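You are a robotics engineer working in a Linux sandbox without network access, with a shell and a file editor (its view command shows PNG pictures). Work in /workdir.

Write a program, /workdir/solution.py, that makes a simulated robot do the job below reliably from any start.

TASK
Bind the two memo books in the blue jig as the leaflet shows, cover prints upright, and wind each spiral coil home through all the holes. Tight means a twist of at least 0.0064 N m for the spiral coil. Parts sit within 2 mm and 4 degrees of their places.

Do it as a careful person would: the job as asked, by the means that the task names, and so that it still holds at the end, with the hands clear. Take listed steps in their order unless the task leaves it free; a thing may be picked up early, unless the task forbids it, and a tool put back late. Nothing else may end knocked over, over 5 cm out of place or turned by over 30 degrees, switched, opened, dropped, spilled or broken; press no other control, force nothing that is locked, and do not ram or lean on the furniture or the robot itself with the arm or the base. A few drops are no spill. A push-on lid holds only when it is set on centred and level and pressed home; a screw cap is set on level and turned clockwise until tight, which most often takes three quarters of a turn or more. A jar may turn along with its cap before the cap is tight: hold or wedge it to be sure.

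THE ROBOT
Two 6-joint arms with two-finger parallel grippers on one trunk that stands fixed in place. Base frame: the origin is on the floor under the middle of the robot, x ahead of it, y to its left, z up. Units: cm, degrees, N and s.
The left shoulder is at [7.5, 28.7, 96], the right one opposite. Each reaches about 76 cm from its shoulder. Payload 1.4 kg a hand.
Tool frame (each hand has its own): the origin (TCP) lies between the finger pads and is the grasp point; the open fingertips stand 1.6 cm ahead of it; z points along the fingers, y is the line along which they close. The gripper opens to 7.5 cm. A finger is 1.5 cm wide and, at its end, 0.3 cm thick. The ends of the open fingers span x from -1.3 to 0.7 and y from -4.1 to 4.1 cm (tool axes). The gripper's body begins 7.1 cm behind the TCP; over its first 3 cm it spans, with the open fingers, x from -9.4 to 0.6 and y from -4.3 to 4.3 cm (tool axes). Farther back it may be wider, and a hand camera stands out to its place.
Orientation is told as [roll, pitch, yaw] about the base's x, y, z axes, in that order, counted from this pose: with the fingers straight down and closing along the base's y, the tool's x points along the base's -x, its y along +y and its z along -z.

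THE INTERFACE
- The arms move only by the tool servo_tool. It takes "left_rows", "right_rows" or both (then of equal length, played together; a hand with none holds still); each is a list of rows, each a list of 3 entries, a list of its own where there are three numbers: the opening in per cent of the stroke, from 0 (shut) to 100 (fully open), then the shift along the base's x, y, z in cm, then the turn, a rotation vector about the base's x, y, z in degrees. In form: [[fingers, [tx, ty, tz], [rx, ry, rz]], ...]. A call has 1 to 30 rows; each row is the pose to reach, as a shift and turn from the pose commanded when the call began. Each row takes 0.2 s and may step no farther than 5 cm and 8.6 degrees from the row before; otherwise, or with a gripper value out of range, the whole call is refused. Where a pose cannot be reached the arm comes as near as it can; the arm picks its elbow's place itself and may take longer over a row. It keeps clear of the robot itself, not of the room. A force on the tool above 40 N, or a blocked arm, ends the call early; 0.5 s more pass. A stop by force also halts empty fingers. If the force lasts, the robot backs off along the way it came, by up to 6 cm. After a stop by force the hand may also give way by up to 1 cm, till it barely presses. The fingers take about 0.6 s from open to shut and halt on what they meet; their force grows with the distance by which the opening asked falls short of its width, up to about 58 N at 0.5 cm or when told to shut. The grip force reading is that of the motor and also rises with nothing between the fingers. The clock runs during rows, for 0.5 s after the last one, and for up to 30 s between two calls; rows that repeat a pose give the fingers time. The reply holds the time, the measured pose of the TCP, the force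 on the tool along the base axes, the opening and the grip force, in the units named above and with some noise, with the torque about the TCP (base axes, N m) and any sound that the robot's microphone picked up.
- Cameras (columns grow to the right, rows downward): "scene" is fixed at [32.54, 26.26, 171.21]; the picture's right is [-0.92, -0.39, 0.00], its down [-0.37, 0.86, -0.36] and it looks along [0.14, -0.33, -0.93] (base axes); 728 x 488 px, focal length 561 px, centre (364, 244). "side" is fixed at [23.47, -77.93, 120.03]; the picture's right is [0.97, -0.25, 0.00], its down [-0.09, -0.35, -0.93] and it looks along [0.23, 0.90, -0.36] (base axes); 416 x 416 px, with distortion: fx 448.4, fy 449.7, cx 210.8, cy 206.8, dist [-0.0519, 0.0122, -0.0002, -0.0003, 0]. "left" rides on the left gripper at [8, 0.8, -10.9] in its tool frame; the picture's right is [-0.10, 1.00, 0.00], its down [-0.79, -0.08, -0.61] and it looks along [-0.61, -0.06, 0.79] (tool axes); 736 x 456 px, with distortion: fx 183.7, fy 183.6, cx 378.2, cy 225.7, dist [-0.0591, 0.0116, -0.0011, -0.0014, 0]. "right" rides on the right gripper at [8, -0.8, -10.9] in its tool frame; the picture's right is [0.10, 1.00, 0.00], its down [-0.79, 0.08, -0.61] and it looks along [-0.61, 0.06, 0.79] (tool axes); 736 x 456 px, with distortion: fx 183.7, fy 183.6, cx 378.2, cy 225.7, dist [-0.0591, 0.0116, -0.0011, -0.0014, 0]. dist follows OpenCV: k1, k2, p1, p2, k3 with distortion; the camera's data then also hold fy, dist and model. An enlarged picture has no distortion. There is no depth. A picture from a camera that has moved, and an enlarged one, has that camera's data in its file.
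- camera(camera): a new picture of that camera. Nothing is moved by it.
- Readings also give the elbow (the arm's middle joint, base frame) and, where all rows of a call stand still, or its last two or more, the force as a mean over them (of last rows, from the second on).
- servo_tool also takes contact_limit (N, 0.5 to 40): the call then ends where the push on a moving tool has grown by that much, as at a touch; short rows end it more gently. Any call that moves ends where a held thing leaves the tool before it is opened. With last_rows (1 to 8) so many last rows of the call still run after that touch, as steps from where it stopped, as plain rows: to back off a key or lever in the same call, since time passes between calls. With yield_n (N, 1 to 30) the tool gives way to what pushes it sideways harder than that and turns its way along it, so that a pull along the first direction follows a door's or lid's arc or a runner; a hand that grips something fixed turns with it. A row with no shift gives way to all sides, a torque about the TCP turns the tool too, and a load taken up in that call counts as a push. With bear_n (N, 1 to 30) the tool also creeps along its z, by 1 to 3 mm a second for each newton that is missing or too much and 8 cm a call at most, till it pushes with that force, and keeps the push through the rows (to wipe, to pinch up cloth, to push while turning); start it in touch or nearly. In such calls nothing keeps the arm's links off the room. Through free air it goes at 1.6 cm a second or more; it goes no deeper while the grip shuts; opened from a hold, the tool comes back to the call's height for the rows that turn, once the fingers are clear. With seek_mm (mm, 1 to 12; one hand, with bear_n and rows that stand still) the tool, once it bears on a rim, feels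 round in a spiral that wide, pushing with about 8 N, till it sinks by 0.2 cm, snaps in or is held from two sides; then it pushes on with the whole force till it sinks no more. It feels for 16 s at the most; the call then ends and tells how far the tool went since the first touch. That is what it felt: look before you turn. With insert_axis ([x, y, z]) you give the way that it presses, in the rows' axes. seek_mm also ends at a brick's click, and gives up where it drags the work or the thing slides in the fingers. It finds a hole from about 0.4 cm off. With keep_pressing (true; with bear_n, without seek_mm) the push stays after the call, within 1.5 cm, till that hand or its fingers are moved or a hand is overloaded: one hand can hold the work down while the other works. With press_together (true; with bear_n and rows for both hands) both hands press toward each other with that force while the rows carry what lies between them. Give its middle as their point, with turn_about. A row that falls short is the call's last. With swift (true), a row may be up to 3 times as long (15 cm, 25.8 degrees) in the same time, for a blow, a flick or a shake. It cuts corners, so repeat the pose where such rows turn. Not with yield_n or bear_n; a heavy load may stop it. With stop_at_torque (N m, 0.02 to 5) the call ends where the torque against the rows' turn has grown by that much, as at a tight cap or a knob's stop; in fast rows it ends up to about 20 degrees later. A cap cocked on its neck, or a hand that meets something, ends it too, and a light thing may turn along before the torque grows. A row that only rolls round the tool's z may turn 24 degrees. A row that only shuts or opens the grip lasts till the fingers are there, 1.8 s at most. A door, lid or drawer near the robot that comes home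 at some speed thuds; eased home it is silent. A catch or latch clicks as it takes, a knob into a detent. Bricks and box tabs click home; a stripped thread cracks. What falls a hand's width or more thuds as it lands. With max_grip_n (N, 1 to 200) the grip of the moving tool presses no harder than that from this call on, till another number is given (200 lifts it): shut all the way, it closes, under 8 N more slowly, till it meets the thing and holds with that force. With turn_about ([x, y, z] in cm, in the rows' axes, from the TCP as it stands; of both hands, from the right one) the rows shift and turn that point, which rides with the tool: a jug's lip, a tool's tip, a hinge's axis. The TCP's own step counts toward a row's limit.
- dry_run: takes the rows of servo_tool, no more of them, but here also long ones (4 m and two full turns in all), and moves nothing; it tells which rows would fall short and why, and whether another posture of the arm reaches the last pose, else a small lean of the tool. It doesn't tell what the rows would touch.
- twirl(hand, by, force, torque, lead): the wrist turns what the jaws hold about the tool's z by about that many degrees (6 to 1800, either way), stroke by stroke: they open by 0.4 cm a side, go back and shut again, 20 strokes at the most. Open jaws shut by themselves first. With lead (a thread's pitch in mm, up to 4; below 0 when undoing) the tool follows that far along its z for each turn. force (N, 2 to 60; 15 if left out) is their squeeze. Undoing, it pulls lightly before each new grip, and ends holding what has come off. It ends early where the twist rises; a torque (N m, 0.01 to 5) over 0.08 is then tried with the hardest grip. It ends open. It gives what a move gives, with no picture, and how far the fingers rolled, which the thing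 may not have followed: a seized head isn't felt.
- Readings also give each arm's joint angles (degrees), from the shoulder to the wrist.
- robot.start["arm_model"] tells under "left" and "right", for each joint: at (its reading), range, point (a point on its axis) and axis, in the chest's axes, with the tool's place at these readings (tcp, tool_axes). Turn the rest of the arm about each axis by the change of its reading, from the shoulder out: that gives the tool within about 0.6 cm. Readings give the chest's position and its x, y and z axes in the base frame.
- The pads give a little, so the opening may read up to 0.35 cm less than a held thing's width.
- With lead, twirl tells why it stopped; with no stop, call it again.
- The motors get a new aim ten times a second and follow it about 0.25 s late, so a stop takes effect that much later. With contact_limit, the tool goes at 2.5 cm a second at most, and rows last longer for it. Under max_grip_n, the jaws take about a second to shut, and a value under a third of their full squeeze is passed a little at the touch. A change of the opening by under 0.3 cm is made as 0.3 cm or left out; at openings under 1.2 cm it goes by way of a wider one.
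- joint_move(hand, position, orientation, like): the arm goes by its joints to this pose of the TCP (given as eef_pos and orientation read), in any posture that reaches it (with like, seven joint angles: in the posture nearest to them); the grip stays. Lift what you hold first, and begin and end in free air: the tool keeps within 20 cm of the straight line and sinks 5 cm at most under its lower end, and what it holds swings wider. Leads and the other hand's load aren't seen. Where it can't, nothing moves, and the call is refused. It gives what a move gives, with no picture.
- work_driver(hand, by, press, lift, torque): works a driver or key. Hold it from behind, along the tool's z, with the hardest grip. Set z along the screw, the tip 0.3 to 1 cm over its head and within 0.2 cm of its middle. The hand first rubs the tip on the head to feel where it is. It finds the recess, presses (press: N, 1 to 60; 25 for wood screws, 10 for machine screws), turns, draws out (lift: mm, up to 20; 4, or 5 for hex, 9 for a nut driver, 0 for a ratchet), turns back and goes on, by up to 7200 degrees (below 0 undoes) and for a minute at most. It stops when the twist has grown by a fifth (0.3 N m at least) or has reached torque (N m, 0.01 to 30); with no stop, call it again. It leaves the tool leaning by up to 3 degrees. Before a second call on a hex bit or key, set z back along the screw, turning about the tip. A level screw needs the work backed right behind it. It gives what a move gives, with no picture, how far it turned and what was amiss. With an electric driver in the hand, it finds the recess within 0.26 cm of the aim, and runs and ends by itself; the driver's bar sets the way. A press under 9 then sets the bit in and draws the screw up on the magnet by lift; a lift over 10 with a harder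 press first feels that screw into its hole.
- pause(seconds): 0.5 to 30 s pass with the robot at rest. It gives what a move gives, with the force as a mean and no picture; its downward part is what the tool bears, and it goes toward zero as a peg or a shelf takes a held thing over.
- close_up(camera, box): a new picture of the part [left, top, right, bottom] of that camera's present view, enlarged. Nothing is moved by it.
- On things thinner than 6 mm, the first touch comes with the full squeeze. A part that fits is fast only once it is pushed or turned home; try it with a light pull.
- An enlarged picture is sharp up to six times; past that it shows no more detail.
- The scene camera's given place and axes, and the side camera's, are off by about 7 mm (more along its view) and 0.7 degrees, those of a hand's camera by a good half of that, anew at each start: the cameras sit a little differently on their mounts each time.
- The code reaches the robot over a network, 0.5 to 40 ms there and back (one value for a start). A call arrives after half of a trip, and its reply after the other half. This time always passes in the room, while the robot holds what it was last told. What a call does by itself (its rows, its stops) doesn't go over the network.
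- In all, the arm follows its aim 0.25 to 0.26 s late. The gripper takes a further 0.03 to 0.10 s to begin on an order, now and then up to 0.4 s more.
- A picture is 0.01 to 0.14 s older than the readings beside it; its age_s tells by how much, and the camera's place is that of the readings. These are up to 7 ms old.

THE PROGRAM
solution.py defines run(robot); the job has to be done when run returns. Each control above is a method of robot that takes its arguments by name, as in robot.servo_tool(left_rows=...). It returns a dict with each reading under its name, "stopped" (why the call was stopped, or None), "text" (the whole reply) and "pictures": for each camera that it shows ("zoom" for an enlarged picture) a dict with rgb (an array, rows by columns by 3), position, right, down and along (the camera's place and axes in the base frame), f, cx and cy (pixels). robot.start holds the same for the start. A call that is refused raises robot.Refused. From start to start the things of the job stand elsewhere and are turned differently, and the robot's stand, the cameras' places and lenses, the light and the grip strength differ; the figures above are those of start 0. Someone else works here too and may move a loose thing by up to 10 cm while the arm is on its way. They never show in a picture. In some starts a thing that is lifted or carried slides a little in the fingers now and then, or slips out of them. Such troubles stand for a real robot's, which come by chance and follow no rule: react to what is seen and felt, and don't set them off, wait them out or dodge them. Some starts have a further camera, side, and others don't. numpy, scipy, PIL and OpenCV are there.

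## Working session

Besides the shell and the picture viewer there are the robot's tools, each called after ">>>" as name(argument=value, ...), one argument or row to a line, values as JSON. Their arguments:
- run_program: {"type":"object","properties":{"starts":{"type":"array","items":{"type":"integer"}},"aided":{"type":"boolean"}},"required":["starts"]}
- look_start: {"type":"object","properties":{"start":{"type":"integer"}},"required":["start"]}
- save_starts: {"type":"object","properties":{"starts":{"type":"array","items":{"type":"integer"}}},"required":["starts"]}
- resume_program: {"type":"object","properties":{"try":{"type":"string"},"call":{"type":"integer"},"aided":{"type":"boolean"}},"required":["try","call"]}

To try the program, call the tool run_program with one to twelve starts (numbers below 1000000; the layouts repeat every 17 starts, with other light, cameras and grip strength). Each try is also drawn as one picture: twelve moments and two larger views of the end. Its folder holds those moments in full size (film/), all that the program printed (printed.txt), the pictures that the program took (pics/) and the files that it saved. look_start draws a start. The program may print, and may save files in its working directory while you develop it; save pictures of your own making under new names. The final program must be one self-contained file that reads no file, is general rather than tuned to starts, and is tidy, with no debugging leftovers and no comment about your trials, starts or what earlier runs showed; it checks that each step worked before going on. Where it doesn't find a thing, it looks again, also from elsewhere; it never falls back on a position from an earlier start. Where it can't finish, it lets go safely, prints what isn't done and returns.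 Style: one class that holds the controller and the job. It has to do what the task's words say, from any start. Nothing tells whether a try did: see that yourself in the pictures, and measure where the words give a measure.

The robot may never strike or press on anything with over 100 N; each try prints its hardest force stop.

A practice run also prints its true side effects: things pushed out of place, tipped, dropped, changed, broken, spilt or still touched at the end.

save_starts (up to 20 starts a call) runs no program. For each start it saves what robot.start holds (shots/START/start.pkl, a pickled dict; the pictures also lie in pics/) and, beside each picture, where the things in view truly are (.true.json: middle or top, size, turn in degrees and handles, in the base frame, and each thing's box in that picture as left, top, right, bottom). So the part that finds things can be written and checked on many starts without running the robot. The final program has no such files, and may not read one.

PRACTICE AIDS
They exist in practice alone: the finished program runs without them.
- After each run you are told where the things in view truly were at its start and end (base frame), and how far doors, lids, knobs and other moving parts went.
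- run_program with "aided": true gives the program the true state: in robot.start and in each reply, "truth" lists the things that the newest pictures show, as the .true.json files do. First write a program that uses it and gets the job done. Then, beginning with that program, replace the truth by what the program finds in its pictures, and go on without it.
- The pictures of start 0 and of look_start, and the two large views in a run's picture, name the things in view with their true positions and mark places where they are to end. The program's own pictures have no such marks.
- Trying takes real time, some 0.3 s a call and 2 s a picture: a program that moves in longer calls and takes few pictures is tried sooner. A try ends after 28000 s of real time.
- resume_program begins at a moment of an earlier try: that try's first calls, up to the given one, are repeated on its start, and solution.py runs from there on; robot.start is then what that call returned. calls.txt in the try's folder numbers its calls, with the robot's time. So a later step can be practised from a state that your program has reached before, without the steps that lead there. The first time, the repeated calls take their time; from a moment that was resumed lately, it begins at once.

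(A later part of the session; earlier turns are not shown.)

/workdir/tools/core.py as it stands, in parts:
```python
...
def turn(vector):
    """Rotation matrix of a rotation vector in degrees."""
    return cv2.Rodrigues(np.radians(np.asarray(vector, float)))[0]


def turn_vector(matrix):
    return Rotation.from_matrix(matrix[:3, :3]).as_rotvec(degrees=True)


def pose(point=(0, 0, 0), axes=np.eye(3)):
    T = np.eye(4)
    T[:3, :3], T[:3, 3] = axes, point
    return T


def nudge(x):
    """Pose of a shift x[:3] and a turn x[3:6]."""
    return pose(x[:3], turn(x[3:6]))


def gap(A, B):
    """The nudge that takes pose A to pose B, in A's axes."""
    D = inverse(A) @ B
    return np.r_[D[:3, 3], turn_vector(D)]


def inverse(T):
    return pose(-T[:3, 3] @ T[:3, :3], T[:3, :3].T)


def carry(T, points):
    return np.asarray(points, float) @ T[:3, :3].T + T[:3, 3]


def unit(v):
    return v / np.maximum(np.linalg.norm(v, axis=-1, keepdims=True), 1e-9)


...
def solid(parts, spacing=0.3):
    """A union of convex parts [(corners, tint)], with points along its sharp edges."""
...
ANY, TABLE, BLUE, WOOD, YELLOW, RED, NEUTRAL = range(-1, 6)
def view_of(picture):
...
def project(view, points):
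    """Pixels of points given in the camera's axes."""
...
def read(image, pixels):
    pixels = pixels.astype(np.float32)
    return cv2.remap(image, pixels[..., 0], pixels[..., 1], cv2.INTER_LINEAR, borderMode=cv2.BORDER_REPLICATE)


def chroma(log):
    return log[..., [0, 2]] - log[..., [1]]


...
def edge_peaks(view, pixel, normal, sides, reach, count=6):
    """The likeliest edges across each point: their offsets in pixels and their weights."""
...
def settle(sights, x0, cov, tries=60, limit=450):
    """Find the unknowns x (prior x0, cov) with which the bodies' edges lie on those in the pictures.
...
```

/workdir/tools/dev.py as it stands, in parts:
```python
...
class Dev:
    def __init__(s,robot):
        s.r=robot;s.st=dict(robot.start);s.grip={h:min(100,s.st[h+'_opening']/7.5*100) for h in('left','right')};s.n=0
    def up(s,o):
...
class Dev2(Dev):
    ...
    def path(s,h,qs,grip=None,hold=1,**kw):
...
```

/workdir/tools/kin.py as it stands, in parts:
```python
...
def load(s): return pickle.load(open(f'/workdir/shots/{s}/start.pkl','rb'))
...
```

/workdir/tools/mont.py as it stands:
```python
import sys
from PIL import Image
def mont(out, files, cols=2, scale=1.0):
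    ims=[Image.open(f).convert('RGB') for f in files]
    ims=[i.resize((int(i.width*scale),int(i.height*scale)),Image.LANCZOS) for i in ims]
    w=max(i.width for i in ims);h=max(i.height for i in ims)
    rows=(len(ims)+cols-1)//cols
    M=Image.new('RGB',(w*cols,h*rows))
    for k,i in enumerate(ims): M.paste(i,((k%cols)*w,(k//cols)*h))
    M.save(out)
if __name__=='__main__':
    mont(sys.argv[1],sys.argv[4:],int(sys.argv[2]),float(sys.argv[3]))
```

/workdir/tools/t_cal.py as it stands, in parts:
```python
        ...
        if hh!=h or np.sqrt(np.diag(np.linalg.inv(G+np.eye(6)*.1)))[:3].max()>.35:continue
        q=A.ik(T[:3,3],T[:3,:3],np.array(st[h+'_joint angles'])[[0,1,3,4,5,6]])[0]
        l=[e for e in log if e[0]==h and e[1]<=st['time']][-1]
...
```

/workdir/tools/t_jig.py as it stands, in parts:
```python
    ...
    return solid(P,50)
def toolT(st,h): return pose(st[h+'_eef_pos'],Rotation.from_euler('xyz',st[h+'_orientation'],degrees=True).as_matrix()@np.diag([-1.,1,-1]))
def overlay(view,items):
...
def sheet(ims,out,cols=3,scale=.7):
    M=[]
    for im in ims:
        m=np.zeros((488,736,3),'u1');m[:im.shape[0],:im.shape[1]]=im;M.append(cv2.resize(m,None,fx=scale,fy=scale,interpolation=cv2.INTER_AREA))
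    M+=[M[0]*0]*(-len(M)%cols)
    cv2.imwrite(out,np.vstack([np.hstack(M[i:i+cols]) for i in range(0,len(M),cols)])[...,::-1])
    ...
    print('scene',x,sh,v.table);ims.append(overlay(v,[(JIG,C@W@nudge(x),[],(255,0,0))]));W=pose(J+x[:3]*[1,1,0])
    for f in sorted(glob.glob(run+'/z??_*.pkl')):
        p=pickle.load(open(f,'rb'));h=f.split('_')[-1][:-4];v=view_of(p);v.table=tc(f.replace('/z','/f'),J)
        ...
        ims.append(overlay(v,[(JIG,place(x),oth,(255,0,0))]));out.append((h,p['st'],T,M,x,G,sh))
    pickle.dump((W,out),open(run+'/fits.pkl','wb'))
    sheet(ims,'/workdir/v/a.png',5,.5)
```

View /workdir/v/m.png

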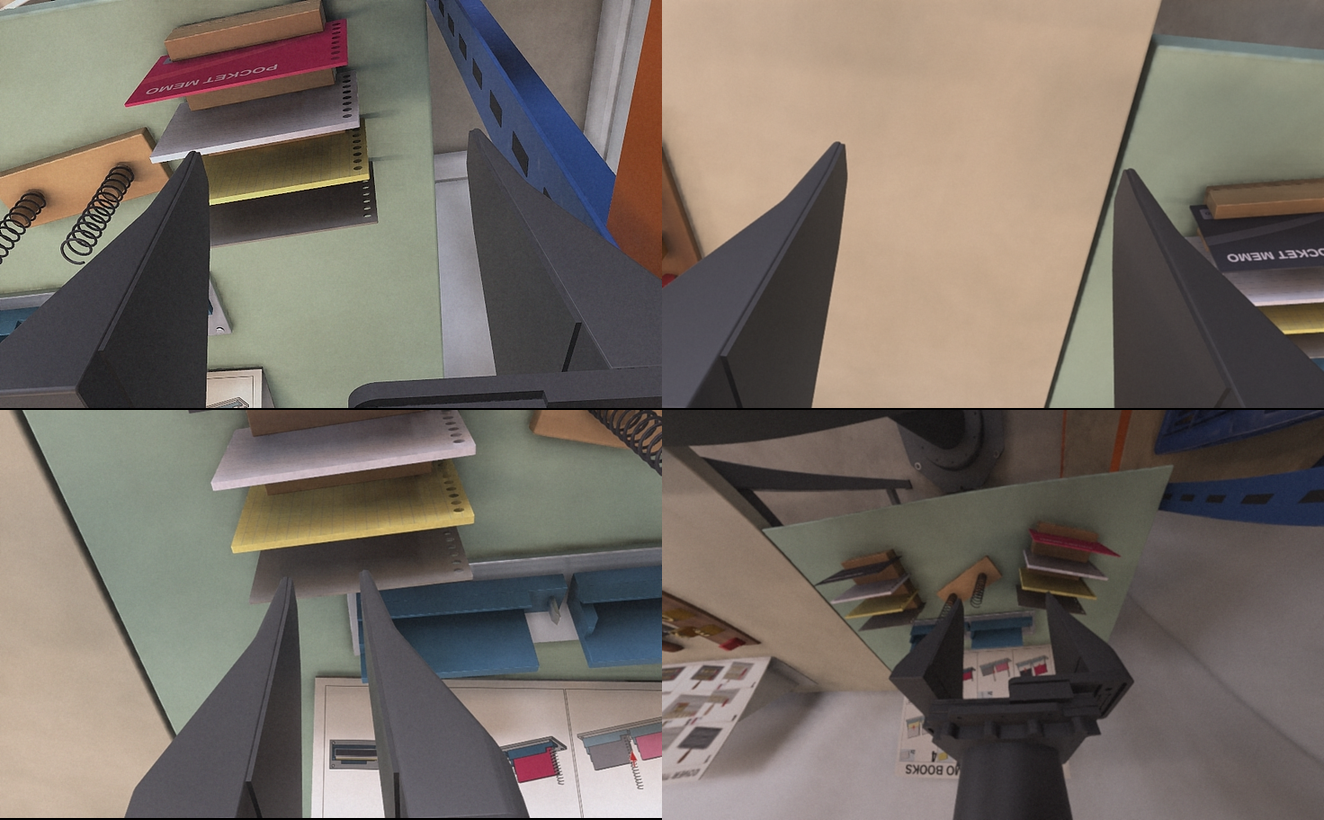

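```bash
cd /workdir/tools; cat > t_fing.py <<'E'
from t_jig import *
from scipy.optimize import least_squares
fs=sorted(glob.glob('/workdir/runs/007_*/fing_*.pkl'))
S=[]
for f in fs:
    p=pickle.load(open(f,'rb'));h=f.split('_')[-1][:-4];v=view_of(p);v.table=np.zeros(2)
    S.append((v,inverse(toolT(p['st'],h))@v.place,p['st'][h+'_opening']))
def verts(t,op,s):
    # tipNearIn tipFarIn tipNearOut kneeOut baseOut baseFarIn baseNearIn
    V=np.array([(t[0],0,1.6),(t[1],0,1.6),(t[0],t[2],1.6),(t[3],t[4],t[5]),(t[6],t[7],-3.5),(t[8],0,-3.5),(t[9],0,-3.5)])
    V[:,1]=s*(V[:,1]+op/2);return V
E=[(0,1),(0,2),(2,3),(3,4),(1,5),(0,6)];N=[8,2,14,20,26,12]
def pts(t,m,k):
    v,M,op=S[k];C=inverse(M@nudge(m));P=[];Q=[]
    for s in(-1,1):
        V=verts(t,op,s)
        for (a,b),n in zip(E,N):
            f=(np.arange(n)[:,None]+.5)/n;P.append(V[a]+f*(V[b]-V[a]));Q.append(P[-1]+.01*unit(V[b]-V[a]))
    p,q=project(v,carry(C,np.vstack(P))),project(v,carry(C,np.vstack(Q)));return p,unit(q-p)[:,::-1]*[-1,1]
t0=np.array([.55,-.7,.3,.65,.75,-.7,.8,2.1,-3.5,.8]);st=np.array([.05,.1,.03,.05,.3,.5,.05,.5,.5,.2])
def parts(t,op):
    P=[]
    for s in(-1,1):
        xk=t[1]+(t[8]-t[1])*(1.6-t[5])/5.1
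        L=[(1.6,(t[1],t[0]),t[2]),(t[5],(xk,t[3]),t[4]),(-3.5,(t[8],t[6]),t[7])]
        for a,b in(L[:2],L[1:]):P.append(([(x,s*(op/2+y),z) for z,xs,w in(a,b) for x in xs for y in(0,w)],NEUTRAL))
    return P
ms=[]
for v,M,op in S:
    B=solid([(c,ANY) for c,_ in parts(t0,op)],.15)
    x,G,sh=settle([(v,B,lambda x:inverse(M@nudge(x)),lambda x:[])],np.zeros(6),np.diag([.4]*3+[.4]*3)**2);ms.append(x);print(x,sh)
z=np.r_[t0,np.ravel(ms)];z0=np.r_[t0,np.zeros(6*len(S))];sz=np.r_[st,np.tile([.3]*3+[.3]*3,len(S))]
for reach in(14,9,6,5,5):
    T=[]
    for k in range(len(S)):
        p,n=pts(z[:10],z[10+6*k:16+6*k],k);o,w=edge_peaks(S[k][0],p,n,[np.full(len(p),ANY)]*2,reach,1);T.append((p+o*n,n,w[:,0]))
    f=lambda z:np.r_[np.concatenate([((pts(z[:10],z[10+6*k:16+6*k],k)[0]-p)*n).sum(1)*w*.7 for k,(p,n,w) in enumerate(T)]),(z-z0)/sz]
    r=least_squares(f,z,loss='soft_l1');z=r.x;print(r.cost,z[:10])
print(z[10:].reshape(-1,6))
ims=[]
for k in range(len(S)):
    im=S[k][0].rgb.copy()
    for u,v in pts(z[:10],z[10+6*k:16+6*k],k)[0]:cv2.circle(im,(int(round(u)),int(round(v))),1,(255,0,0),-1)
    ims.append(im)
sheet(ims[:4],'/workdir/v/a.png',2,.9)
E
python3 t_fing.py
```

```text
[-0.06  0.17 -0.47 -0.28 -0.03  0.45] 0.3
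[-0.2   0.16  0.29  0.15  0.5   0.54] 0.35128205128205126
[ 0.49 -0.25  0.17 -0.14 -0.15 -0.15] 0.3733681462140992
[ 0.06  0.35  0.03 -0.32  0.17  0.38] 0.33170731707317075
[-0.    0.97 -0.61 -0.56  0.13 -0.44] 0.3146341463414634
[-0.56 -0.26  0.02  0.07  0.24  1.28] 0.3937007874015748
1005.83719585567 [ 0.48 -0.8   0.25  0.73  0.59 -1.45  1.88  0.14 -4.28  0.77]
500.25698478806447 [ 0.45 -0.78  0.3   0.71  0.6  -1.42  1.67  0.37 -4.28  0.82]
303.76388195312177 [ 0.43 -0.78  0.3   0.7   0.6  -1.42  1.37  0.7  -4.27  0.84]
189.05484507160256 [ 0.43 -0.77  0.3   0.69  0.62 -1.42  1.05  1.08 -4.26  0.85]
174.48054569922542 [ 0.45 -0.76  0.3   0.71  0.63 -1.44  0.84  1.34 -4.23  0.89]
[[-0.07 -0.11  0.12  0.21 -0.09 -0.05]
 [-0.05  0.17  0.36 -0.06 -0.06 -0.22]
 [ 0.32 -0.16  0.2  -0.28  0.49  0.55]
 [ 0.05  0.16  0.43  0.2   0.17  0.07]
 [ 0.06  1.33 -0.28  0.02  0.02 -0.36]
 [-0.52 -0.12 -0.02 -0.01  0.1   0.12]]
```

View /workdir/v/a.png

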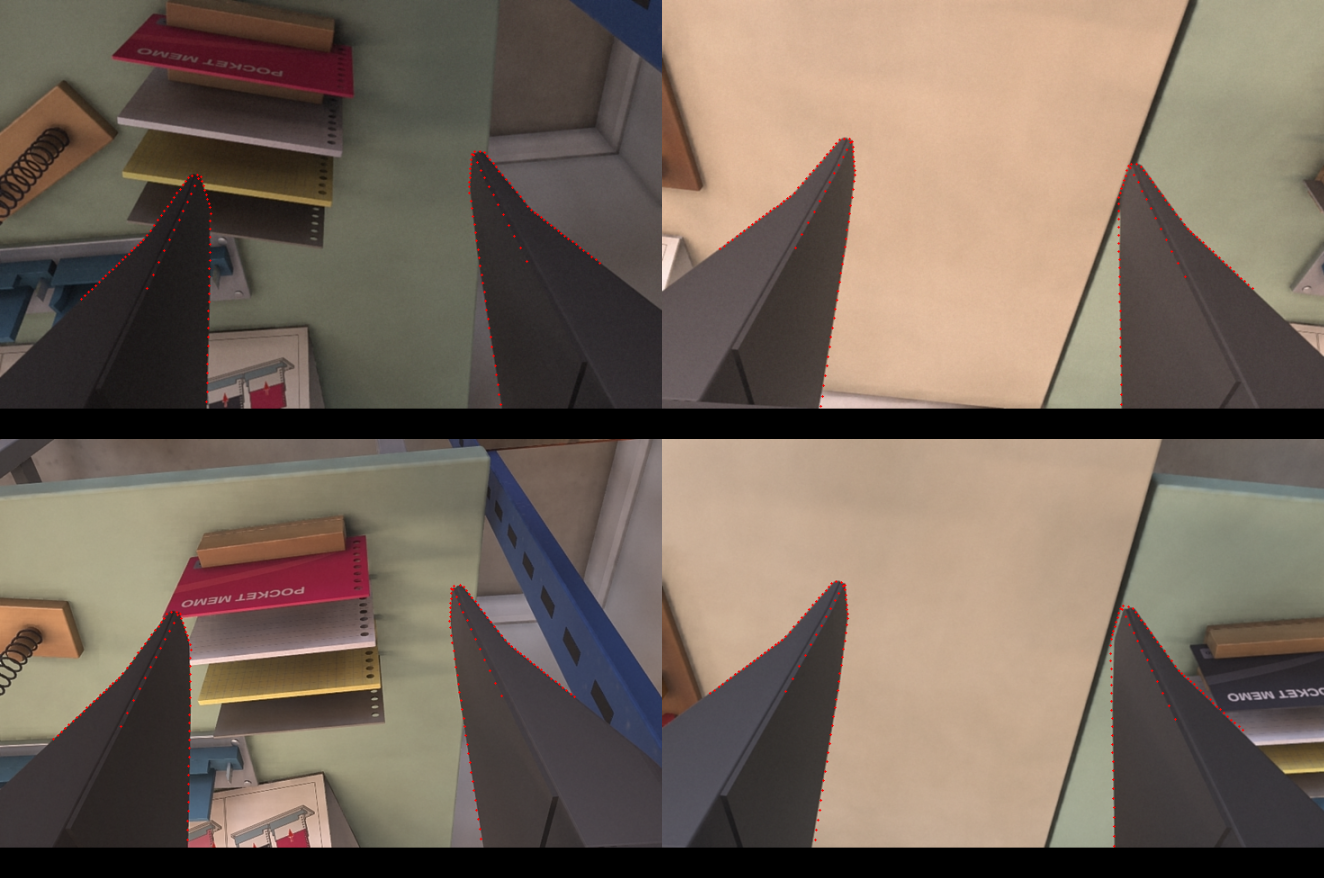

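```bash
cd /workdir/tools; python3 - <<'E'
import re
s=open('t_fing.py').read()
s=s.replace("t0=np.array([.55,-.7,.3,.65,.75,-.7,.8,2.1,-3.5,.8])","t0=np.array([.5,-.76,.3,.7,.63,-1.44,.8,1.45,-4.2,.85])").replace("(c,ANY) for c,_ in parts(t0,op)","(c,NEUTRAL) for c,_ in parts(t0,op)").replace("v.table=np.zeros(2)","v.table=tc(f.replace('fing_','f00_').replace('right','left'),pickle.load(open(f.rsplit('/',1)[0]+'/log.pkl','rb'))[1])").replace("(14,9,6,5,5)","(9,6,5,5,4,4)")
open('t_fing.py','w').write(s)
E
python3 t_fing.py; cd ..; python3 - <<'E'
import sys;sys.path.insert(0,'tools')
from mont import mont
mont('v/m.png',[f'shots/{s}/pics/'+[f for f in __import__('os').listdir(f'shots/{s}/pics') if f.endswith('side.png')][0] for s in (0,2,4,9,10,13)],3,1.0)
E
```

```text
[-0.05 -0.06  0.14  0.61 -0.2  -0.08] 0.6039325842696629
[-0.08  0.17  0.45  0.17  0.05 -0.4 ] 0.6212534059945504
[ 0.36 -0.12  0.21  0.01  0.3   0.57] 0.6454293628808865
[ 0.01  0.09  0.56  0.29  0.21 -0.43] 0.6100278551532033
[ 0.01  0.46  0.01 -0.03  0.07 -0.28] 0.581453634085213
[-0.43 -0.12 -0.07 -0.03 -0.22  0.2 ] 0.5876010781671159
186.3247919831813 [ 0.47 -0.78  0.31  0.74  0.63 -1.47  0.81  1.4  -4.22  0.95]
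139.76771768150115 [ 0.47 -0.78  0.3   0.74  0.63 -1.45  0.81  1.4  -4.23  0.93]
110.55926637857394 [ 0.48 -0.77  0.3   0.73  0.63 -1.42  0.81  1.41 -4.23  0.93]
110.1194009352586 [ 0.48 -0.77  0.3   0.73  0.63 -1.42  0.81  1.41 -4.23  0.92]
91.78280154588745 [ 0.49 -0.78  0.3   0.73  0.63 -1.42  0.81  1.4  -4.24  0.92]
89.6418515110965 [ 0.49 -0.78  0.3   0.73  0.63 -1.42  0.81  1.4  -4.24  0.92]
[[-0.08 -0.12  0.12  0.28 -0.08 -0.06]
 [-0.05  0.17  0.37  0.02 -0.04 -0.21]
 [ 0.33 -0.17  0.2  -0.2   0.44  0.56]
 [ 0.06  0.09  0.48  0.13  0.08 -0.19]
 [ 0.06  0.42  0.03 -0.19 -0.09 -0.09]
 [-0.52 -0.13 -0.01  0.01  0.1   0.13]]
```

View /workdir/v/m.png

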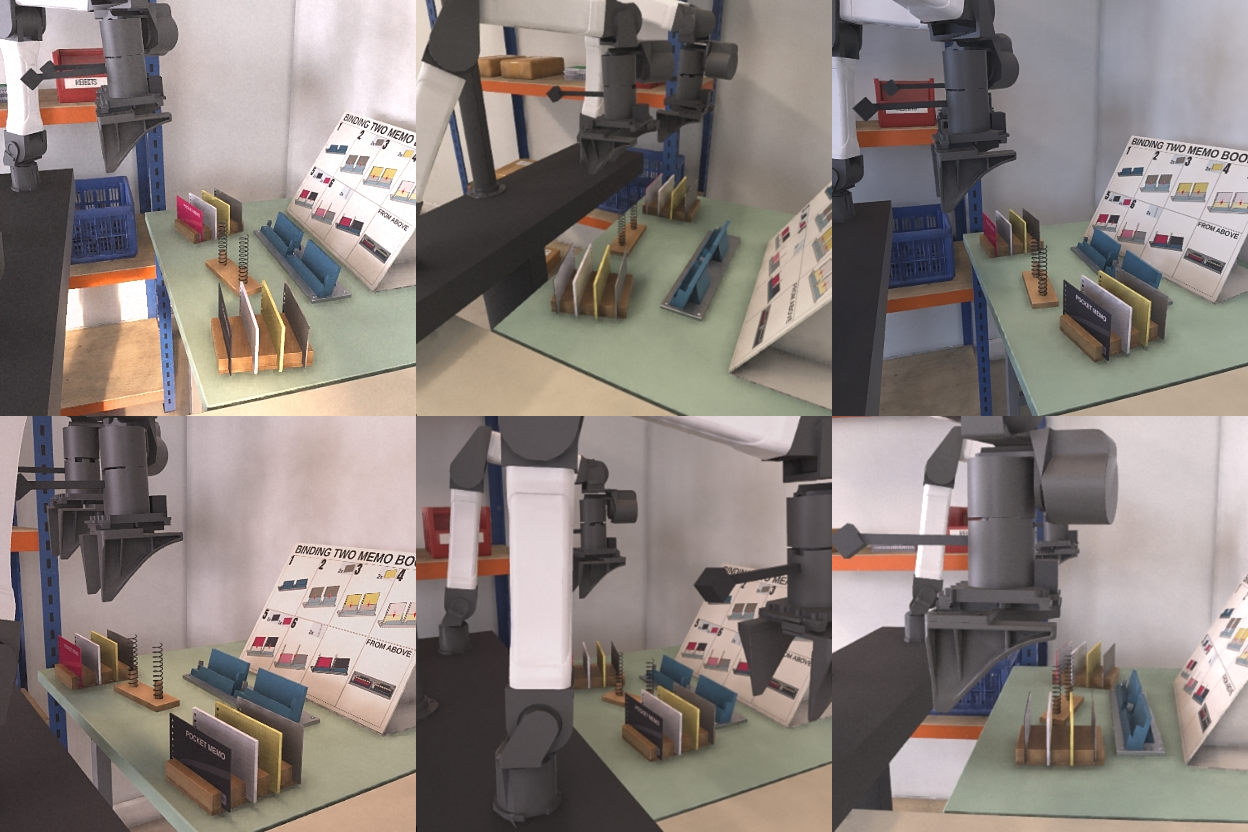

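```bash
cd /workdir/tools; cat > t_up.py <<'E'
from t_jig import *
from kin import load
import json
def ray(v,u):
    d=v.place[:3,:3]@np.r_[(np.array(u)-v.centre)/v.f,1];return v.place[:3,3],d
def meet(a,b):
    t=np.linalg.solve(np.c_[a[1][:2],-b[1][:2]],(b[0]-a[0])[:2]);return a[0]+t[0]*a[1],b[0]+t[1]*b[1]
s=view_of(load(9)['pictures']['side']);h=view_of(pickle.load(open('../runs/007_start9/fing_left.pkl','rb')))
for u in(32,52):
    for w in((610/.9,290/.9),(615/.9,205/.9)):print(u,w,meet(ray(s,(u,60)),ray(h,w)))
for k in range(17):
    T=json.load(open(glob.glob(f'../shots/{k}/pics/*scene*.true.json')[0]))['things']
    for f in glob.glob(f'../shots/{k}/pics/*.true.json'):
        T+=[t for t in json.load(open(f))['things'] if not any(t['centre']==u['centre'] and t['name']==u['name'] for u in T)]
    print(k,[(t['name'][:4],*t['centre'][:2],t['yaw']) for t in sorted(T,key=lambda t:(t['name'],-t['centre'][1])) if t['name'] in('sheet rack','peg board') or 'leaf' in t['name']])
E
python3 t_up.py
```

```text
32 (677.7777777777777, 322.22222222222223) (array([ 30.98,  41.9 , 113.96]), array([ 30.98,  41.9 , 100.26]))
32 (683.3333333333334, 227.77777777777777) (array([ 31.4 ,  43.65, 114.07]), array([31.4 , 43.65, 96.5 ]))
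52 (677.7777777777777, 322.22222222222223) (array([ 35.74,  44.84, 114.29]), array([35.74, 44.84, 95.63]))
52 (683.3333333333334, 227.77777777777777) (array([ 36.5 ,  47.61, 114.47]), array([36.5 , 47.61, 89.7 ]))
0 [('peg ', 46.8, -3.8, -77.0), ('shee', 48.0, 19.9, -74.0), ('shee', 44.6, -25.0, -98.0)]
1 [('leaf', 66.7, -4.8, -87.0), ('peg ', 34.8, 8.7, -113.0), ('shee', 37.5, 25.6, -96.0), ('shee', 34.8, -16.6, -93.0)]
2 [('leaf', 67.2, 5.8, -89.0), ('peg ', 26.6, 12.7, -83.0), ('shee', 30.1, 32.7, -87.0), ('shee', 30.4, -9.2, -71.0)]
3 [('leaf', 70.2, 13.4, -89.0), ('peg ', 34.1, 6.7, -119.0), ('shee', 38.5, 24.8, -103.0), ('shee', 41.0, -11.3, -63.0)]
4 [('peg ', 44.0, 7.0, -98.0), ('shee', 44.3, 31.7, -87.0), ('shee', 50.8, -11.0, -80.0)]
5 [('leaf', 66.7, 9.0, -90.0), ('peg ', 41.4, 0.0, -84.0), ('shee', 33.7, 18.2, -77.0), ('shee', 33.8, -17.1, -82.0)]
6 [('peg ', 43.8, 3.5, -56.0), ('shee', 51.9, 30.3, -63.0), ('shee', 43.3, -16.5, -100.0)]
7 [('leaf', 67.1, 14.2, -92.0), ('peg ', 34.6, 11.7, -100.0), ('shee', 34.5, 32.9, -101.0), ('shee', 32.0, -11.7, -126.0)]
8 [('peg ', 48.1, 12.4, -87.0), ('shee', 53.2, 36.3, -86.0), ('shee', 43.1, -6.3, -89.0)]
9 [('peg ', 41.6, 13.4, -81.0), ('shee', 38.2, 29.7, -88.0), ('shee', 38.6, -19.4, -86.0)]
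10 [('leaf', 70.1, 8.8, -90.0), ('peg ', 39.6, 11.5, -62.0), ('shee', 37.3, 28.9, -106.0), ('shee', 37.8, -5.7, -87.0)]
11 [('peg ', 35.7, -1.3, -127.0), ('shee', 41.7, 28.1, -74.0), ('shee', 39.2, -17.7, -99.0)]
12 [('leaf', 64.6, 7.6, -97.0), ('peg ', 37.6, -7.7, -67.0), ('shee', 34.1, 27.2, -96.0), ('shee', 34.4, -25.1, -100.0)]
13 [('peg ', 38.4, 18.1, -105.0), ('shee', 43.1, 38.7, -104.0), ('shee', 38.8, -0.4, -88.0)]
14 [('leaf', 68.9, 13.0, -99.0), ('peg ', 43.4, 3.1, -99.0), ('shee', 40.1, 24.3, -101.0), ('shee', 39.7, -12.2, -93.0)]
15 [('peg ', 41.2, 5.0, -96.0), ('shee', 50.4, 21.9, -65.0), ('shee', 44.4, -18.3, -81.0)]
16 [('leaf', 70.0, 7.1, -90.0), ('peg ', 33.1, 15.5, -56.0), ('shee', 38.8, 32.9, -60.0), ('shee', 35.2, -13.4, -112.0)]
```

```bash
cd /workdir/tools; cat > t_up2.py <<'E'
from t_jig import *
ims=[]
for run in ('../runs/007_start9','../runs/007_start4','../runs/007_start10'):
    W,out=pickle.load(open(run+'/fits.pkl','rb'));J=W[:3,3]
    xs=np.arange(-45,15,.2)+J[0];ys=np.arange(10,70,.2)+J[1];Xg,Yg=np.meshgrid(xs,ys,indexing='ij');acc=0;cnt=0
    zs=sorted(glob.glob(run+'/z??_*.pkl'))
    for f,(h,st,T,M,x,G,sh) in zip(zs,out):
        if h!='left' or sh<.35:continue
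        v=view_of(pickle.load(open(f.replace('/z','/f'),'rb')));C=inverse(T@nudge(x)@M)
        c=chroma(v.log);blue=((c[...,1]>.4)&(c[...,0]<-.2)).astype('f4')
        if '00_' in f:
            P=carry(C,np.stack([Xg,Yg,Xg*0+74],-1));base=read(v.rgb,project(v,P))
        for z in np.arange(76,104,3):
            P=carry(C,np.stack([Xg,Yg,Xg*0+z],-1));u=project(v,P);ok=(P[...,2]>3)&(u>0).all(-1)&(u<v.size).all(-1)&(np.abs(P[...,0])<2.2*P[...,2])
            acc=acc+read(blue,u)*ok;cnt=cnt+ok
    m=acc/(cnt+5);i,j=np.unravel_index(cv2.GaussianBlur(m,(0,0),3).argmax(),m.shape);k=m>.75*m.max()
    print(run,J,'peak rel',xs[i]-J[0],ys[j]-J[1],m.max(),'extent',Xg[k].min()-J[0],Xg[k].max()-J[0],Yg[k].min()-J[1],Yg[k].max()-J[1])
    base[...,0]=np.maximum(base[...,0],255*(m/m.max())**4);base[::50]=255;base[:,::50]=255
    ims.append(base[::-1,::-1])
cv2.imwrite('../v/a.png',np.hstack(ims)[...,::-1])
E
python3 t_up2.py
```

```text
../runs/007_start9 [56.32  4.18 74.  ] peak rel -21.999999999999673 45.39999999999988 0.5454545454545454 extent -25.39999999999972 -20.599999999999653 40.19999999999989 50.39999999999986Traceback (most recent call last):
  File "/workdir/tools/t_up2.py", line 17, in <module>
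    print(run,J,'peak rel',xs[i]-J[0],ys[j]-J[1],m.max(),'extent',Xg[k].min()-J[0],Xg[k].max()-J[0],Yg[k].min()-J[1],Yg[k].max()-J[1])
                                                                  ~~~~~~~~~^^
    return umr_minimum(a, axis, None, out, keepdims, initial, where)
ValueError: zero-size array to reduction operation minimum which has no identity
```

View /workdir/v/a.png

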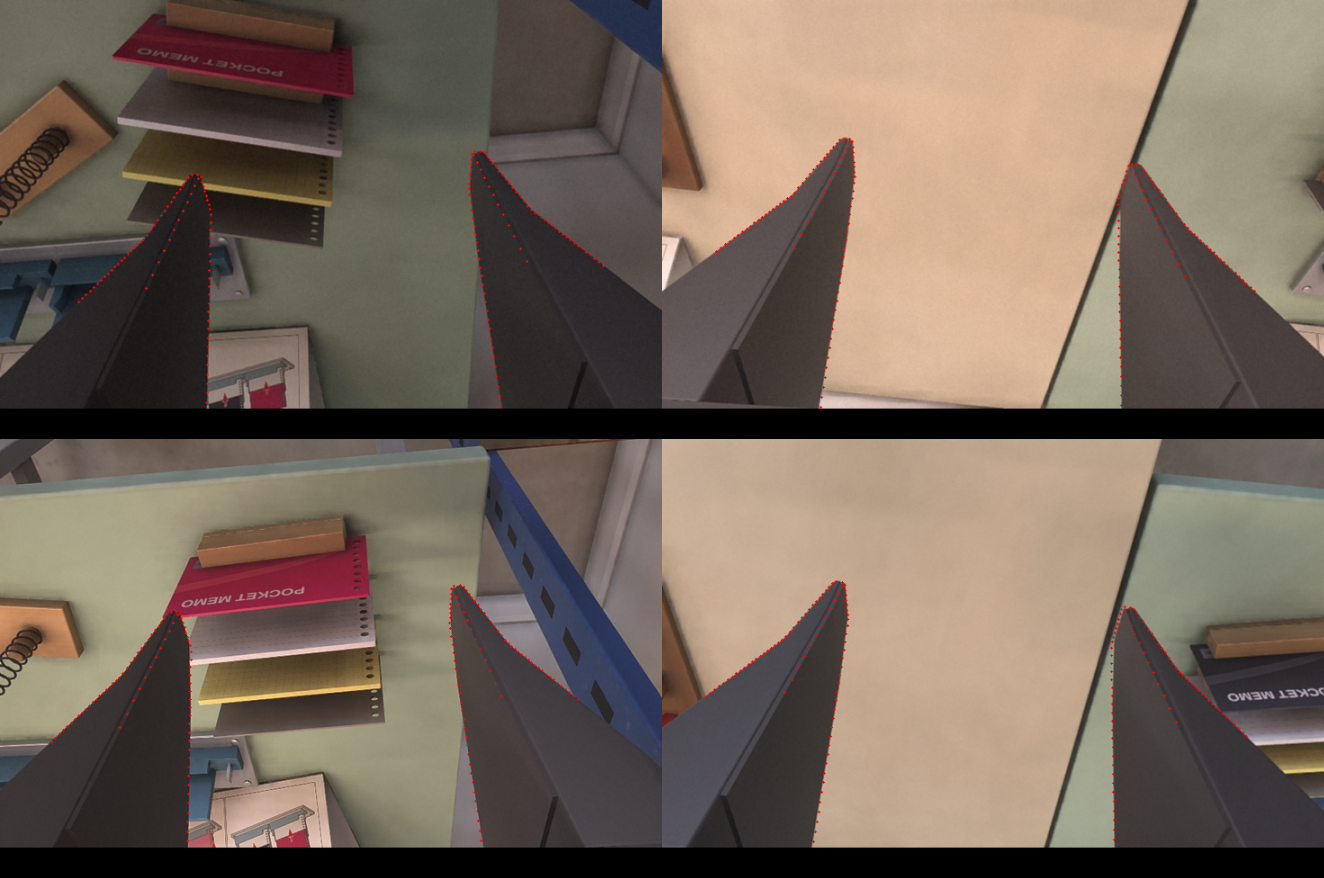

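```bash
cd /workdir/tools; sed -i 's/(c\[...,1\]>.4)&(c\[...,0\]<-.2)/(c[...,1]-c[...,0]>.7)/; s/k=m>.75/k=m>=.75/' t_up2.py; python3 t_up2.py
```

```text
../runs/007_start9 [56.32  4.18 74.  ] peak rel -21.199999999999662 49.399999999999864 0.4767578125 extent -21.999999999999673 -20.599999999999653 44.799999999999876 50.39999999999986
../runs/007_start4 [61.41  8.78 74.  ] peak rel -45.0 10.000000000000002 0.0 extent -45.0 14.800000000000843 10.000000000000002 69.79999999999978
../runs/007_start10 [51.38  8.62 74.  ] peak rel -20.199999999999648 50.19999999999986 0.10026041666666667 extent -20.199999999999648 -20.199999999999648 50.19999999999986 50.19999999999986/workdir/tools/t_up2.py:18: RuntimeWarning: invalid value encountered in divide
  base[...,0]=np.maximum(base[...,0],255*(m/m.max())**4);base[::50]=255;base[:,::50]=255
/workdir/tools/t_up2.py:18: RuntimeWarning: invalid value encountered in cast
  base[...,0]=np.maximum(base[...,0],255*(m/m.max())**4);base[::50]=255;base[:,::50]=255
```

View /workdir/v/a.png

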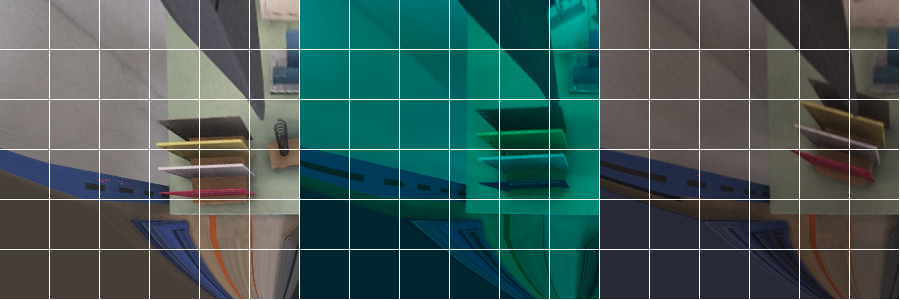

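```bash
cd /workdir/tools; cat > arm.py <<'E'
from core import *

def chain_of(start, side):
    model, used = start["arm_model"][side], [0, 1, 3, 4, 5, 6]
    chest = pose(start["chest position"], np.array(start["chest axes"]).T)
    u, _, v = np.linalg.svd(chest[:3, :3] @ np.array(model["tool_axes"]).T)
    return Record(used=used, at=np.array(model["at"])[used], limits=np.array(model["range"])[used].T,
                  points=carry(chest, model["point"])[used], tool=pose(carry(chest, model["tcp"]), u @ v),
                  axes=unit(np.array(model["axis"])[used] @ chest[:3, :3].T))


def forward(chain, q):
    """The tool's pose, and each joint's point and axis."""
    T, points, axes = np.eye(4), [], []
    for point, axis, angle in zip(chain.points, chain.axes, q - chain.at):
        points.append(T[:3, :3] @ point + T[:3, 3])
        axes.append(T[:3, :3] @ axis)
        R = turn(axis * angle)
        T = T @ pose(point - R @ point, R)
    return T @ chain.tool, np.array(points), np.array(axes)


def solve(chain, goal, q, margin=0.0, rounds=40):
    """The joint angles near q that bring the tool to a pose, and by how much they miss it."""
    for _ in range(rounds):
        T, points, axes = forward(chain, q)
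        miss = np.r_[goal[:3, 3] - T[:3, 3], 15 * np.radians(turn_vector(goal @ T.T * 0 + pose(axes=goal[:3, :3] @ T[:3, :3].T)))]
        if np.linalg.norm(miss) < 2e-3:
            break
        J = np.c_[np.cross(axes, T[:3, 3] - points), 15 * axes].T
        step = np.degrees(np.linalg.solve(J.T @ J + 0.5 * np.eye(6), J.T @ miss))
        q = np.clip(q + step * min(1, 17 / np.abs(step).max()), chain.limits[0] + margin, chain.limits[1] - margin)
    return q, np.linalg.norm(miss)
E
cat > ../solution.py <<'E'
import sys,pickle; sys.path.insert(0,'/workdir/tools')
from arm import *
np.set_printoptions(precision=2,suppress=True,linewidth=200)
D=np.array([.35,1.15,.8,.9,.8,.7])
def sheet_tool(h,tilt,phi):
    sg=1 if h=='left' else -1;f=np.radians(phi);z=-(np.cos(f)*Z+np.sin(f)*sg*Y);x=np.cos(f)*sg*Y-np.sin(f)*Z
    return turn(Y*tilt)@np.c_[x,np.cross(z,x),z]
def coil_tool(alpha,az): return turn(Y*15)@turn(Z*az)@turn(-Y*alpha)@np.diag([-1.,1,-1])
def run(robot):
    st=dict(robot.start);log=[];rnd=np.random.default_rng(1)
    for h,p,R in (('left',[42,14,96],sheet_tool('left',-10,30)),('right',[44,-14,96],coil_tool(45,20))):
        C=chain_of(robot.start,h)
        def joints():
            T=pose(st[h+'_eef_pos'],Rotation.from_euler('xyz',st[h+'_orientation'],degrees=True).as_matrix()@np.diag([-1.,1,-1]))
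            return solve(C,T,np.array(st[h+'_joint angles'])[C.used])[0]
        lead=np.zeros(6)
        def move(goal,n,tag,hold=1,dither=0):
            nonlocal lead
            q=joints();d=goal-q;new=np.where(np.abs(d)>.04,np.sign(d)*D,lead)
            T0=forward(C,q+lead)[0];rows=[]
            qs=[q+d*(i+1)/n+new for i in range(n)]
            if dither:
                qs=[goal+(D+a)*s for a,s in zip(np.repeat(np.linspace(.5,-.3,9),2),np.tile([1,1,-1,-1],5))]+[goal];new=np.zeros(6)
            for qq in qs:
                T=forward(C,qq)[0];rows.append([100,list(T[:3,3]-T0[:3,3]),list(turn_vector(T[:3,:3]@T0[:3,:3].T))])
            st.update(robot.servo_tool(**{h+'_rows':rows+[rows[-1]]*hold}))
            q1=joints();log.append((h,tag,q,goal,q1,lead,new));lead=np.clip(new+goal-q1,-D,D)
            return gap(forward(C,goal)[0],forward(C,q1)[0])
        q0=solve(C,pose(p,R),joints())[0];home=joints()
        print(move(q0,25,'far'))
        for k in range(14):
            g=solve(C,pose(p,R)@nudge(rnd.normal(size=6)*[1,1,1,2,2,2]),q0)[0]
            E=[move(g,4 if i==0 else 2,(k,i),dither=k>=10) for i in range(6)]
            print(h,k,np.array([np.linalg.norm(e[:3]) for e in E]),np.array([np.linalg.norm(e[3:]) for e in E]))
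        move(home,25,'far')
    pickle.dump(log,open('log.pkl','wb'))
E
```

```text
(no output)
```

>>> run_program(
  starts=[2],
)

```text
start 2: the program crashed; ended at 76 s after 62 calls; force stops 0; side effects: none; picture: runs/008_start2/film.png
truly, at the start (base frame, cm): back board middle [35.5, 33.0, 78.4], turned -87.0 degrees; squared block middle [31.9, 32.8, 78.4], turned -87.0 degrees; ruled block middle [28.3, 32.6, 78.4], turned -87.0 degrees; front cover middle [24.7, 32.4, 78.4], turned -87.0 degrees; back board middle [35.5, -7.5, 78.4], turned -71.0 degrees; squared block middle [32.1, -8.6, 78.4], turned -71.0 degrees; ruled block middle [28.7, -9.8, 78.4], turned -71.0 degrees; front cover middle [25.3, -11.0, 78.4], turned -71.0 degrees; spiral coil middle [26.1, 16.6, 80.1], turned -83.0 degrees; spiral coil middle [27.0, 8.7, 80.1], turned -83.0 degrees; sheet rack middle [30.1, 32.7, 75.3], turned -87.0 degrees; sheet rack middle [30.4, -9.2, 75.3], turned -71.0 degrees; peg board middle [26.6, 12.7, 76.1], turned -83.0 degrees; leaflet middle [67.2, 5.8, 87.3], turned -89.0 degrees
truly, at the end (base frame, cm): back board middle [35.5, 33.0, 78.4], turned -87.0 degrees; squared block middle [31.9, 32.8, 78.4], turned -87.0 degrees; ruled block middle [28.3, 32.6, 78.4], turned -87.0 degrees; front cover middle [24.7, 32.4, 78.4], turned -87.0 degrees; back board middle [35.5, -7.5, 78.4], turned -71.0 degrees; squared block middle [32.1, -8.6, 78.4], turned -71.0 degrees; ruled block middle [28.7, -9.8, 78.4], turned -71.0 degrees; front cover middle [25.3, -11.0, 78.4], turned -71.0 degrees; spiral coil middle [26.1, 16.6, 80.1], turned -83.0 degrees; spiral coil middle [27.0, 8.7, 80.1], turned -83.0 degrees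; peg board middle [26.6, 12.7, 76.1], turned -83.0 degrees; sheet rack middle [30.4, -9.2, 75.3], turned -71.0 degrees; sheet rack middle [30.1, 32.7, 75.3], turned -87.0 degrees; leaflet middle [67.2, 5.8, 87.3], turned -89.0 degrees
[ 0.03 -0.08  0.06  0.1  -0.19 -0.06]
left 0 [0.11 0.27 0.18 0.12 0.23 0.11] [0.15 0.37 0.23 0.42 0.44 0.14]
left 1 [0.3  0.16 0.13 0.07 0.33 0.12] [0.41 0.35 0.31 0.41 0.36 0.45]
left 2 [0.18 0.15 0.15 0.23 0.21 0.3 ] [0.26 0.22 0.48 0.25 0.24 0.64]
left 3 [0.11 0.13 0.1  0.07 0.21 0.22] [0.26 0.15 0.17 0.21 0.37 0.33]
left 4 [1.35 1.32 1.32 1.31 1.31 1.29] [2.17 2.32 2.23 2.23 2.25 2.25]
left 5 [1.16 0.41 0.31 0.23 0.35 0.29] [2.33 1.71 0.62 0.36 0.39 0.64]
left 6 [0.2  0.17 0.15 0.22 0.3  0.11] [0.11 0.23 0.33 0.47 0.68 0.16]
left 7 [0.1  0.2  0.22 0.22 0.23 0.34] [0.16 0.47 0.2  0.2  0.48 0.44]
left 8 [0.18 0.23 0.14 0.28 0.25 0.17] [0.34 0.32 0.3  0.52 0.46 0.43]
left 9 [0.21 0.15 0.27 0.31 0.09 0.13] [0.28 0.42 0.65 0.48 0.29 0.2 ]
Traceback (most recent call last):
  File "solution.py", line 33, in run
    E=[move(g,4 if i==0 else 2,(k,i),dither=k>=10) for i in range(6)]
       ~~~~^^^^^^^^^^^^^^^^^^^^^^^^^^^^^^^^^^^^^^^
  File "solution.py", line 26, in move
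    st.update(robot.servo_tool(**{h+'_rows':rows+[rows[-1]]*hold}))
              ~~~~~~~~~~~~~~~~^^^^^^^^^^^^^^^^^^^^^^^^^^^^^^^^^^^^
Refused: row 3 steps farther than a row can; nothing moved
```

```bash
cd /workdir; cat > solution.py <<'E'
import sys,pickle; sys.path.insert(0,'/workdir/tools')
from arm import *
np.set_printoptions(precision=2,suppress=True,linewidth=200)
def coil_tool(alpha,az): return turn(Y*15)@turn(Z*az)@turn(-Y*alpha)@np.diag([-1.,1,-1])
def run(robot):
    st=dict(robot.start);log=[]
    for h,p,R in (('right',[44,-14,96],coil_tool(45,20)),):
        C=chain_of(robot.start,h);print(C.limits)
        def joints():
            T=pose(st[h+'_eef_pos'],Rotation.from_euler('xyz',st[h+'_orientation'],degrees=True).as_matrix()@np.diag([-1.,1,-1]))
            return solve(C,T,np.array(st[h+'_joint angles'])[C.used])[0]
        qc=joints()
        def play(qs,tag=''):
            nonlocal qc
            T0=forward(C,qc)[0];rows=[]
            for qq in qs:
                T=forward(C,qq)[0];rows.append([100,list(T[:3,3]-T0[:3,3]),list(turn_vector(T[:3,:3]@T0[:3,:3].T))])
            st.update(robot.servo_tool(**{h+'_rows':rows}));qc=qs[-1]
            print(tag,'c',qc-q0,'q',joints()-q0,'lead',qc-joints(),st['time'])
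        q0=solve(C,pose(p,R),joints())[0];print(q0)
        play(list(np.linspace(qc,q0,26)[1:]),'far')
        one=np.ones(6)
        for a in np.r_[np.arange(.4,3.1,.2),np.arange(2.8,-.5,-.2)]:play([q0+a*one],'stair')
        for k in range(2):
            st.update(robot.pause(seconds=2));print('pause',joints()-q0)
        for a in (0,1,.5,.7,.8,.6,0):
            play([q0+(a+amp*s)*one for amp,s in zip(np.repeat(np.linspace(1.5,.3,13),2),np.tile([1,1,-1,-1],7))]+[q0+a*one],'dither2')
        for a in (0,1,.5,.7,.8,.6,0):
            play([q0+(a+amp*s)*one for amp,s in zip(np.linspace(1.8,.3,19),np.tile([1,-1],10))]+[q0+a*one],'dither1')
E
```

```text
(no output)
```

>>> run_program(
  starts=[2],
)

```text
start 2: the program crashed; ended at 34 s after 35 calls; force stops 0; side effects: none; picture: runs/009_start2/film.png
truly, at the start (base frame, cm): back board middle [35.5, 33.0, 78.4], turned -87.0 degrees; squared block middle [31.9, 32.8, 78.4], turned -87.0 degrees; ruled block middle [28.3, 32.6, 78.4], turned -87.0 degrees; front cover middle [24.7, 32.4, 78.4], turned -87.0 degrees; back board middle [35.5, -7.5, 78.4], turned -71.0 degrees; squared block middle [32.1, -8.6, 78.4], turned -71.0 degrees; ruled block middle [28.7, -9.8, 78.4], turned -71.0 degrees; front cover middle [25.3, -11.0, 78.4], turned -71.0 degrees; spiral coil middle [26.1, 16.6, 80.1], turned -83.0 degrees; spiral coil middle [27.0, 8.7, 80.1], turned -83.0 degrees; sheet rack middle [30.1, 32.7, 75.3], turned -87.0 degrees; sheet rack middle [30.4, -9.2, 75.3], turned -71.0 degrees; peg board middle [26.6, 12.7, 76.1], turned -83.0 degrees; leaflet middle [67.2, 5.8, 87.3], turned -89.0 degrees
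truly, at the end (base frame, cm): back board middle [35.5, 33.0, 78.4], turned -87.0 degrees; squared block middle [31.9, 32.8, 78.4], turned -87.0 degrees; ruled block middle [28.3, 32.6, 78.4], turned -87.0 degrees; front cover middle [24.7, 32.4, 78.4], turned -87.0 degrees; back board middle [35.5, -7.5, 78.4], turned -71.0 degrees; squared block middle [32.1, -8.6, 78.4], turned -71.0 degrees; ruled block middle [28.7, -9.8, 78.4], turned -71.0 degrees; front cover middle [25.3, -11.0, 78.4], turned -71.0 degrees; spiral coil middle [26.1, 16.6, 80.1], turned -83.0 degrees; spiral coil middle [27.0, 8.7, 80.1], turned -83.0 degrees; sheet rack middle [30.1, 32.7, 75.3], turned -87.0 degrees; sheet rack middle [30.4, -9.2, 75.3], turned -71.0 degrees; peg board middle [26.6, 12.7, 76.1], turned -83.0 degrees; leaflet middle [67.2, 5.8, 87.3], turned -89.0 degrees
 2.36 2.71] lead [-0.43 -0.31 -0.39 -0.55 -0.36 -0.71] 19.7
stair c [1.8 1.8 1.8 1.8 1.8 1.8] q [2.07 2.34 2.24 2.6  2.25 2.19] lead [-0.27 -0.54 -0.44 -0.8  -0.45 -0.39] 20.4
stair c [1.6 1.6 1.6 1.6 1.6 1.6] q [2.02 2.28 2.03 2.48 2.19 1.94] lead [-0.42 -0.68 -0.43 -0.88 -0.59 -0.34] 21.2
stair c [1.4 1.4 1.4 1.4 1.4 1.4] q [1.69 2.27 2.01 2.2  2.15 2.  ] lead [-0.29 -0.87 -0.61 -0.8  -0.75 -0.6 ] 21.9
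stair c [1.2 1.2 1.2 1.2 1.2 1.2] q [1.59 2.3  1.91 2.23 1.81 1.9 ] lead [-0.39 -1.1  -0.71 -1.03 -0.61 -0.7 ] 22.6
stair c [1. 1. 1. 1. 1. 1.] q [1.35 2.25 1.91 1.98 1.64 1.68] lead [-0.35 -1.25 -0.91 -0.98 -0.64 -0.68] 23.4
stair c [0.8 0.8 0.8 0.8 0.8 0.8] q [1.12 2.07 1.76 1.7  1.44 1.53] lead [-0.32 -1.27 -0.96 -0.9  -0.64 -0.73] 24.1
stair c [0.6 0.6 0.6 0.6 0.6 0.6] q [0.85 1.92 1.66 1.37 1.24 1.17] lead [-0.25 -1.32 -1.06 -0.77 -0.64 -0.57] 24.9
stair c [0.4 0.4 0.4 0.4 0.4 0.4] q [0.67 1.65 1.34 1.26 1.16 1.06] lead [-0.27 -1.25 -0.94 -0.86 -0.76 -0.66] 25.6
stair c [0.2 0.2 0.2 0.2 0.2 0.2] q [0.42 1.48 1.09 0.97 0.91 0.81] lead [-0.22 -1.28 -0.89 -0.77 -0.71 -0.61] 26.3
stair c [-0. -0.  0.  0.  0. -0.] q [0.21 1.17 0.81 0.85 0.67 0.6 ] lead [-0.21 -1.17 -0.81 -0.85 -0.67 -0.6 ] 27.1
stair c [-0.2 -0.2 -0.2 -0.2 -0.2 -0.2] q [0.02 1.12 0.4  0.5  0.39 0.48] lead [-0.22 -1.32 -0.6  -0.7  -0.59 -0.68] 27.8
stair c [-0.4 -0.4 -0.4 -0.4 -0.4 -0.4] q [-0.02  0.81  0.58  0.25  0.46  0.35] lead [-0.38 -1.21 -0.98 -0.65 -0.86 -0.75] 28.6
pause [-0.08  0.85  0.46  0.23  0.38  0.2 ]
pause [-0.09  0.81  0.43  0.21  0.38  0.19]
Traceback (most recent call last):
  File "solution.py", line 27, in run
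    play([q0+(a+amp*s)*one for amp,s in zip(np.repeat(np.linspace(1.5,.3,13),2),np.tile([1,1,-1,-1],7))]+[q0+a*one],'dither2')
    ~~~~^^^^^^^^^^^^^^^^^^^^^^^^^^^^^^^^^^^^^^^^^^^^^^^^^^^^^^^^^^^^^^^^^^^^^^^^^^^^^^^^^^^^^^^^^^^^^^^^^^^^^^^^^^^^^^^^^^^^^^
  File "solution.py", line 18, in play
    st.update(robot.servo_tool(**{h+'_rows':rows}));qc=qs[-1]
              ~~~~~~~~~~~~~~~~^^^^^^^^^^^^^^^^^^^^
Refused: row 3 steps farther than a row can; nothing moved
```

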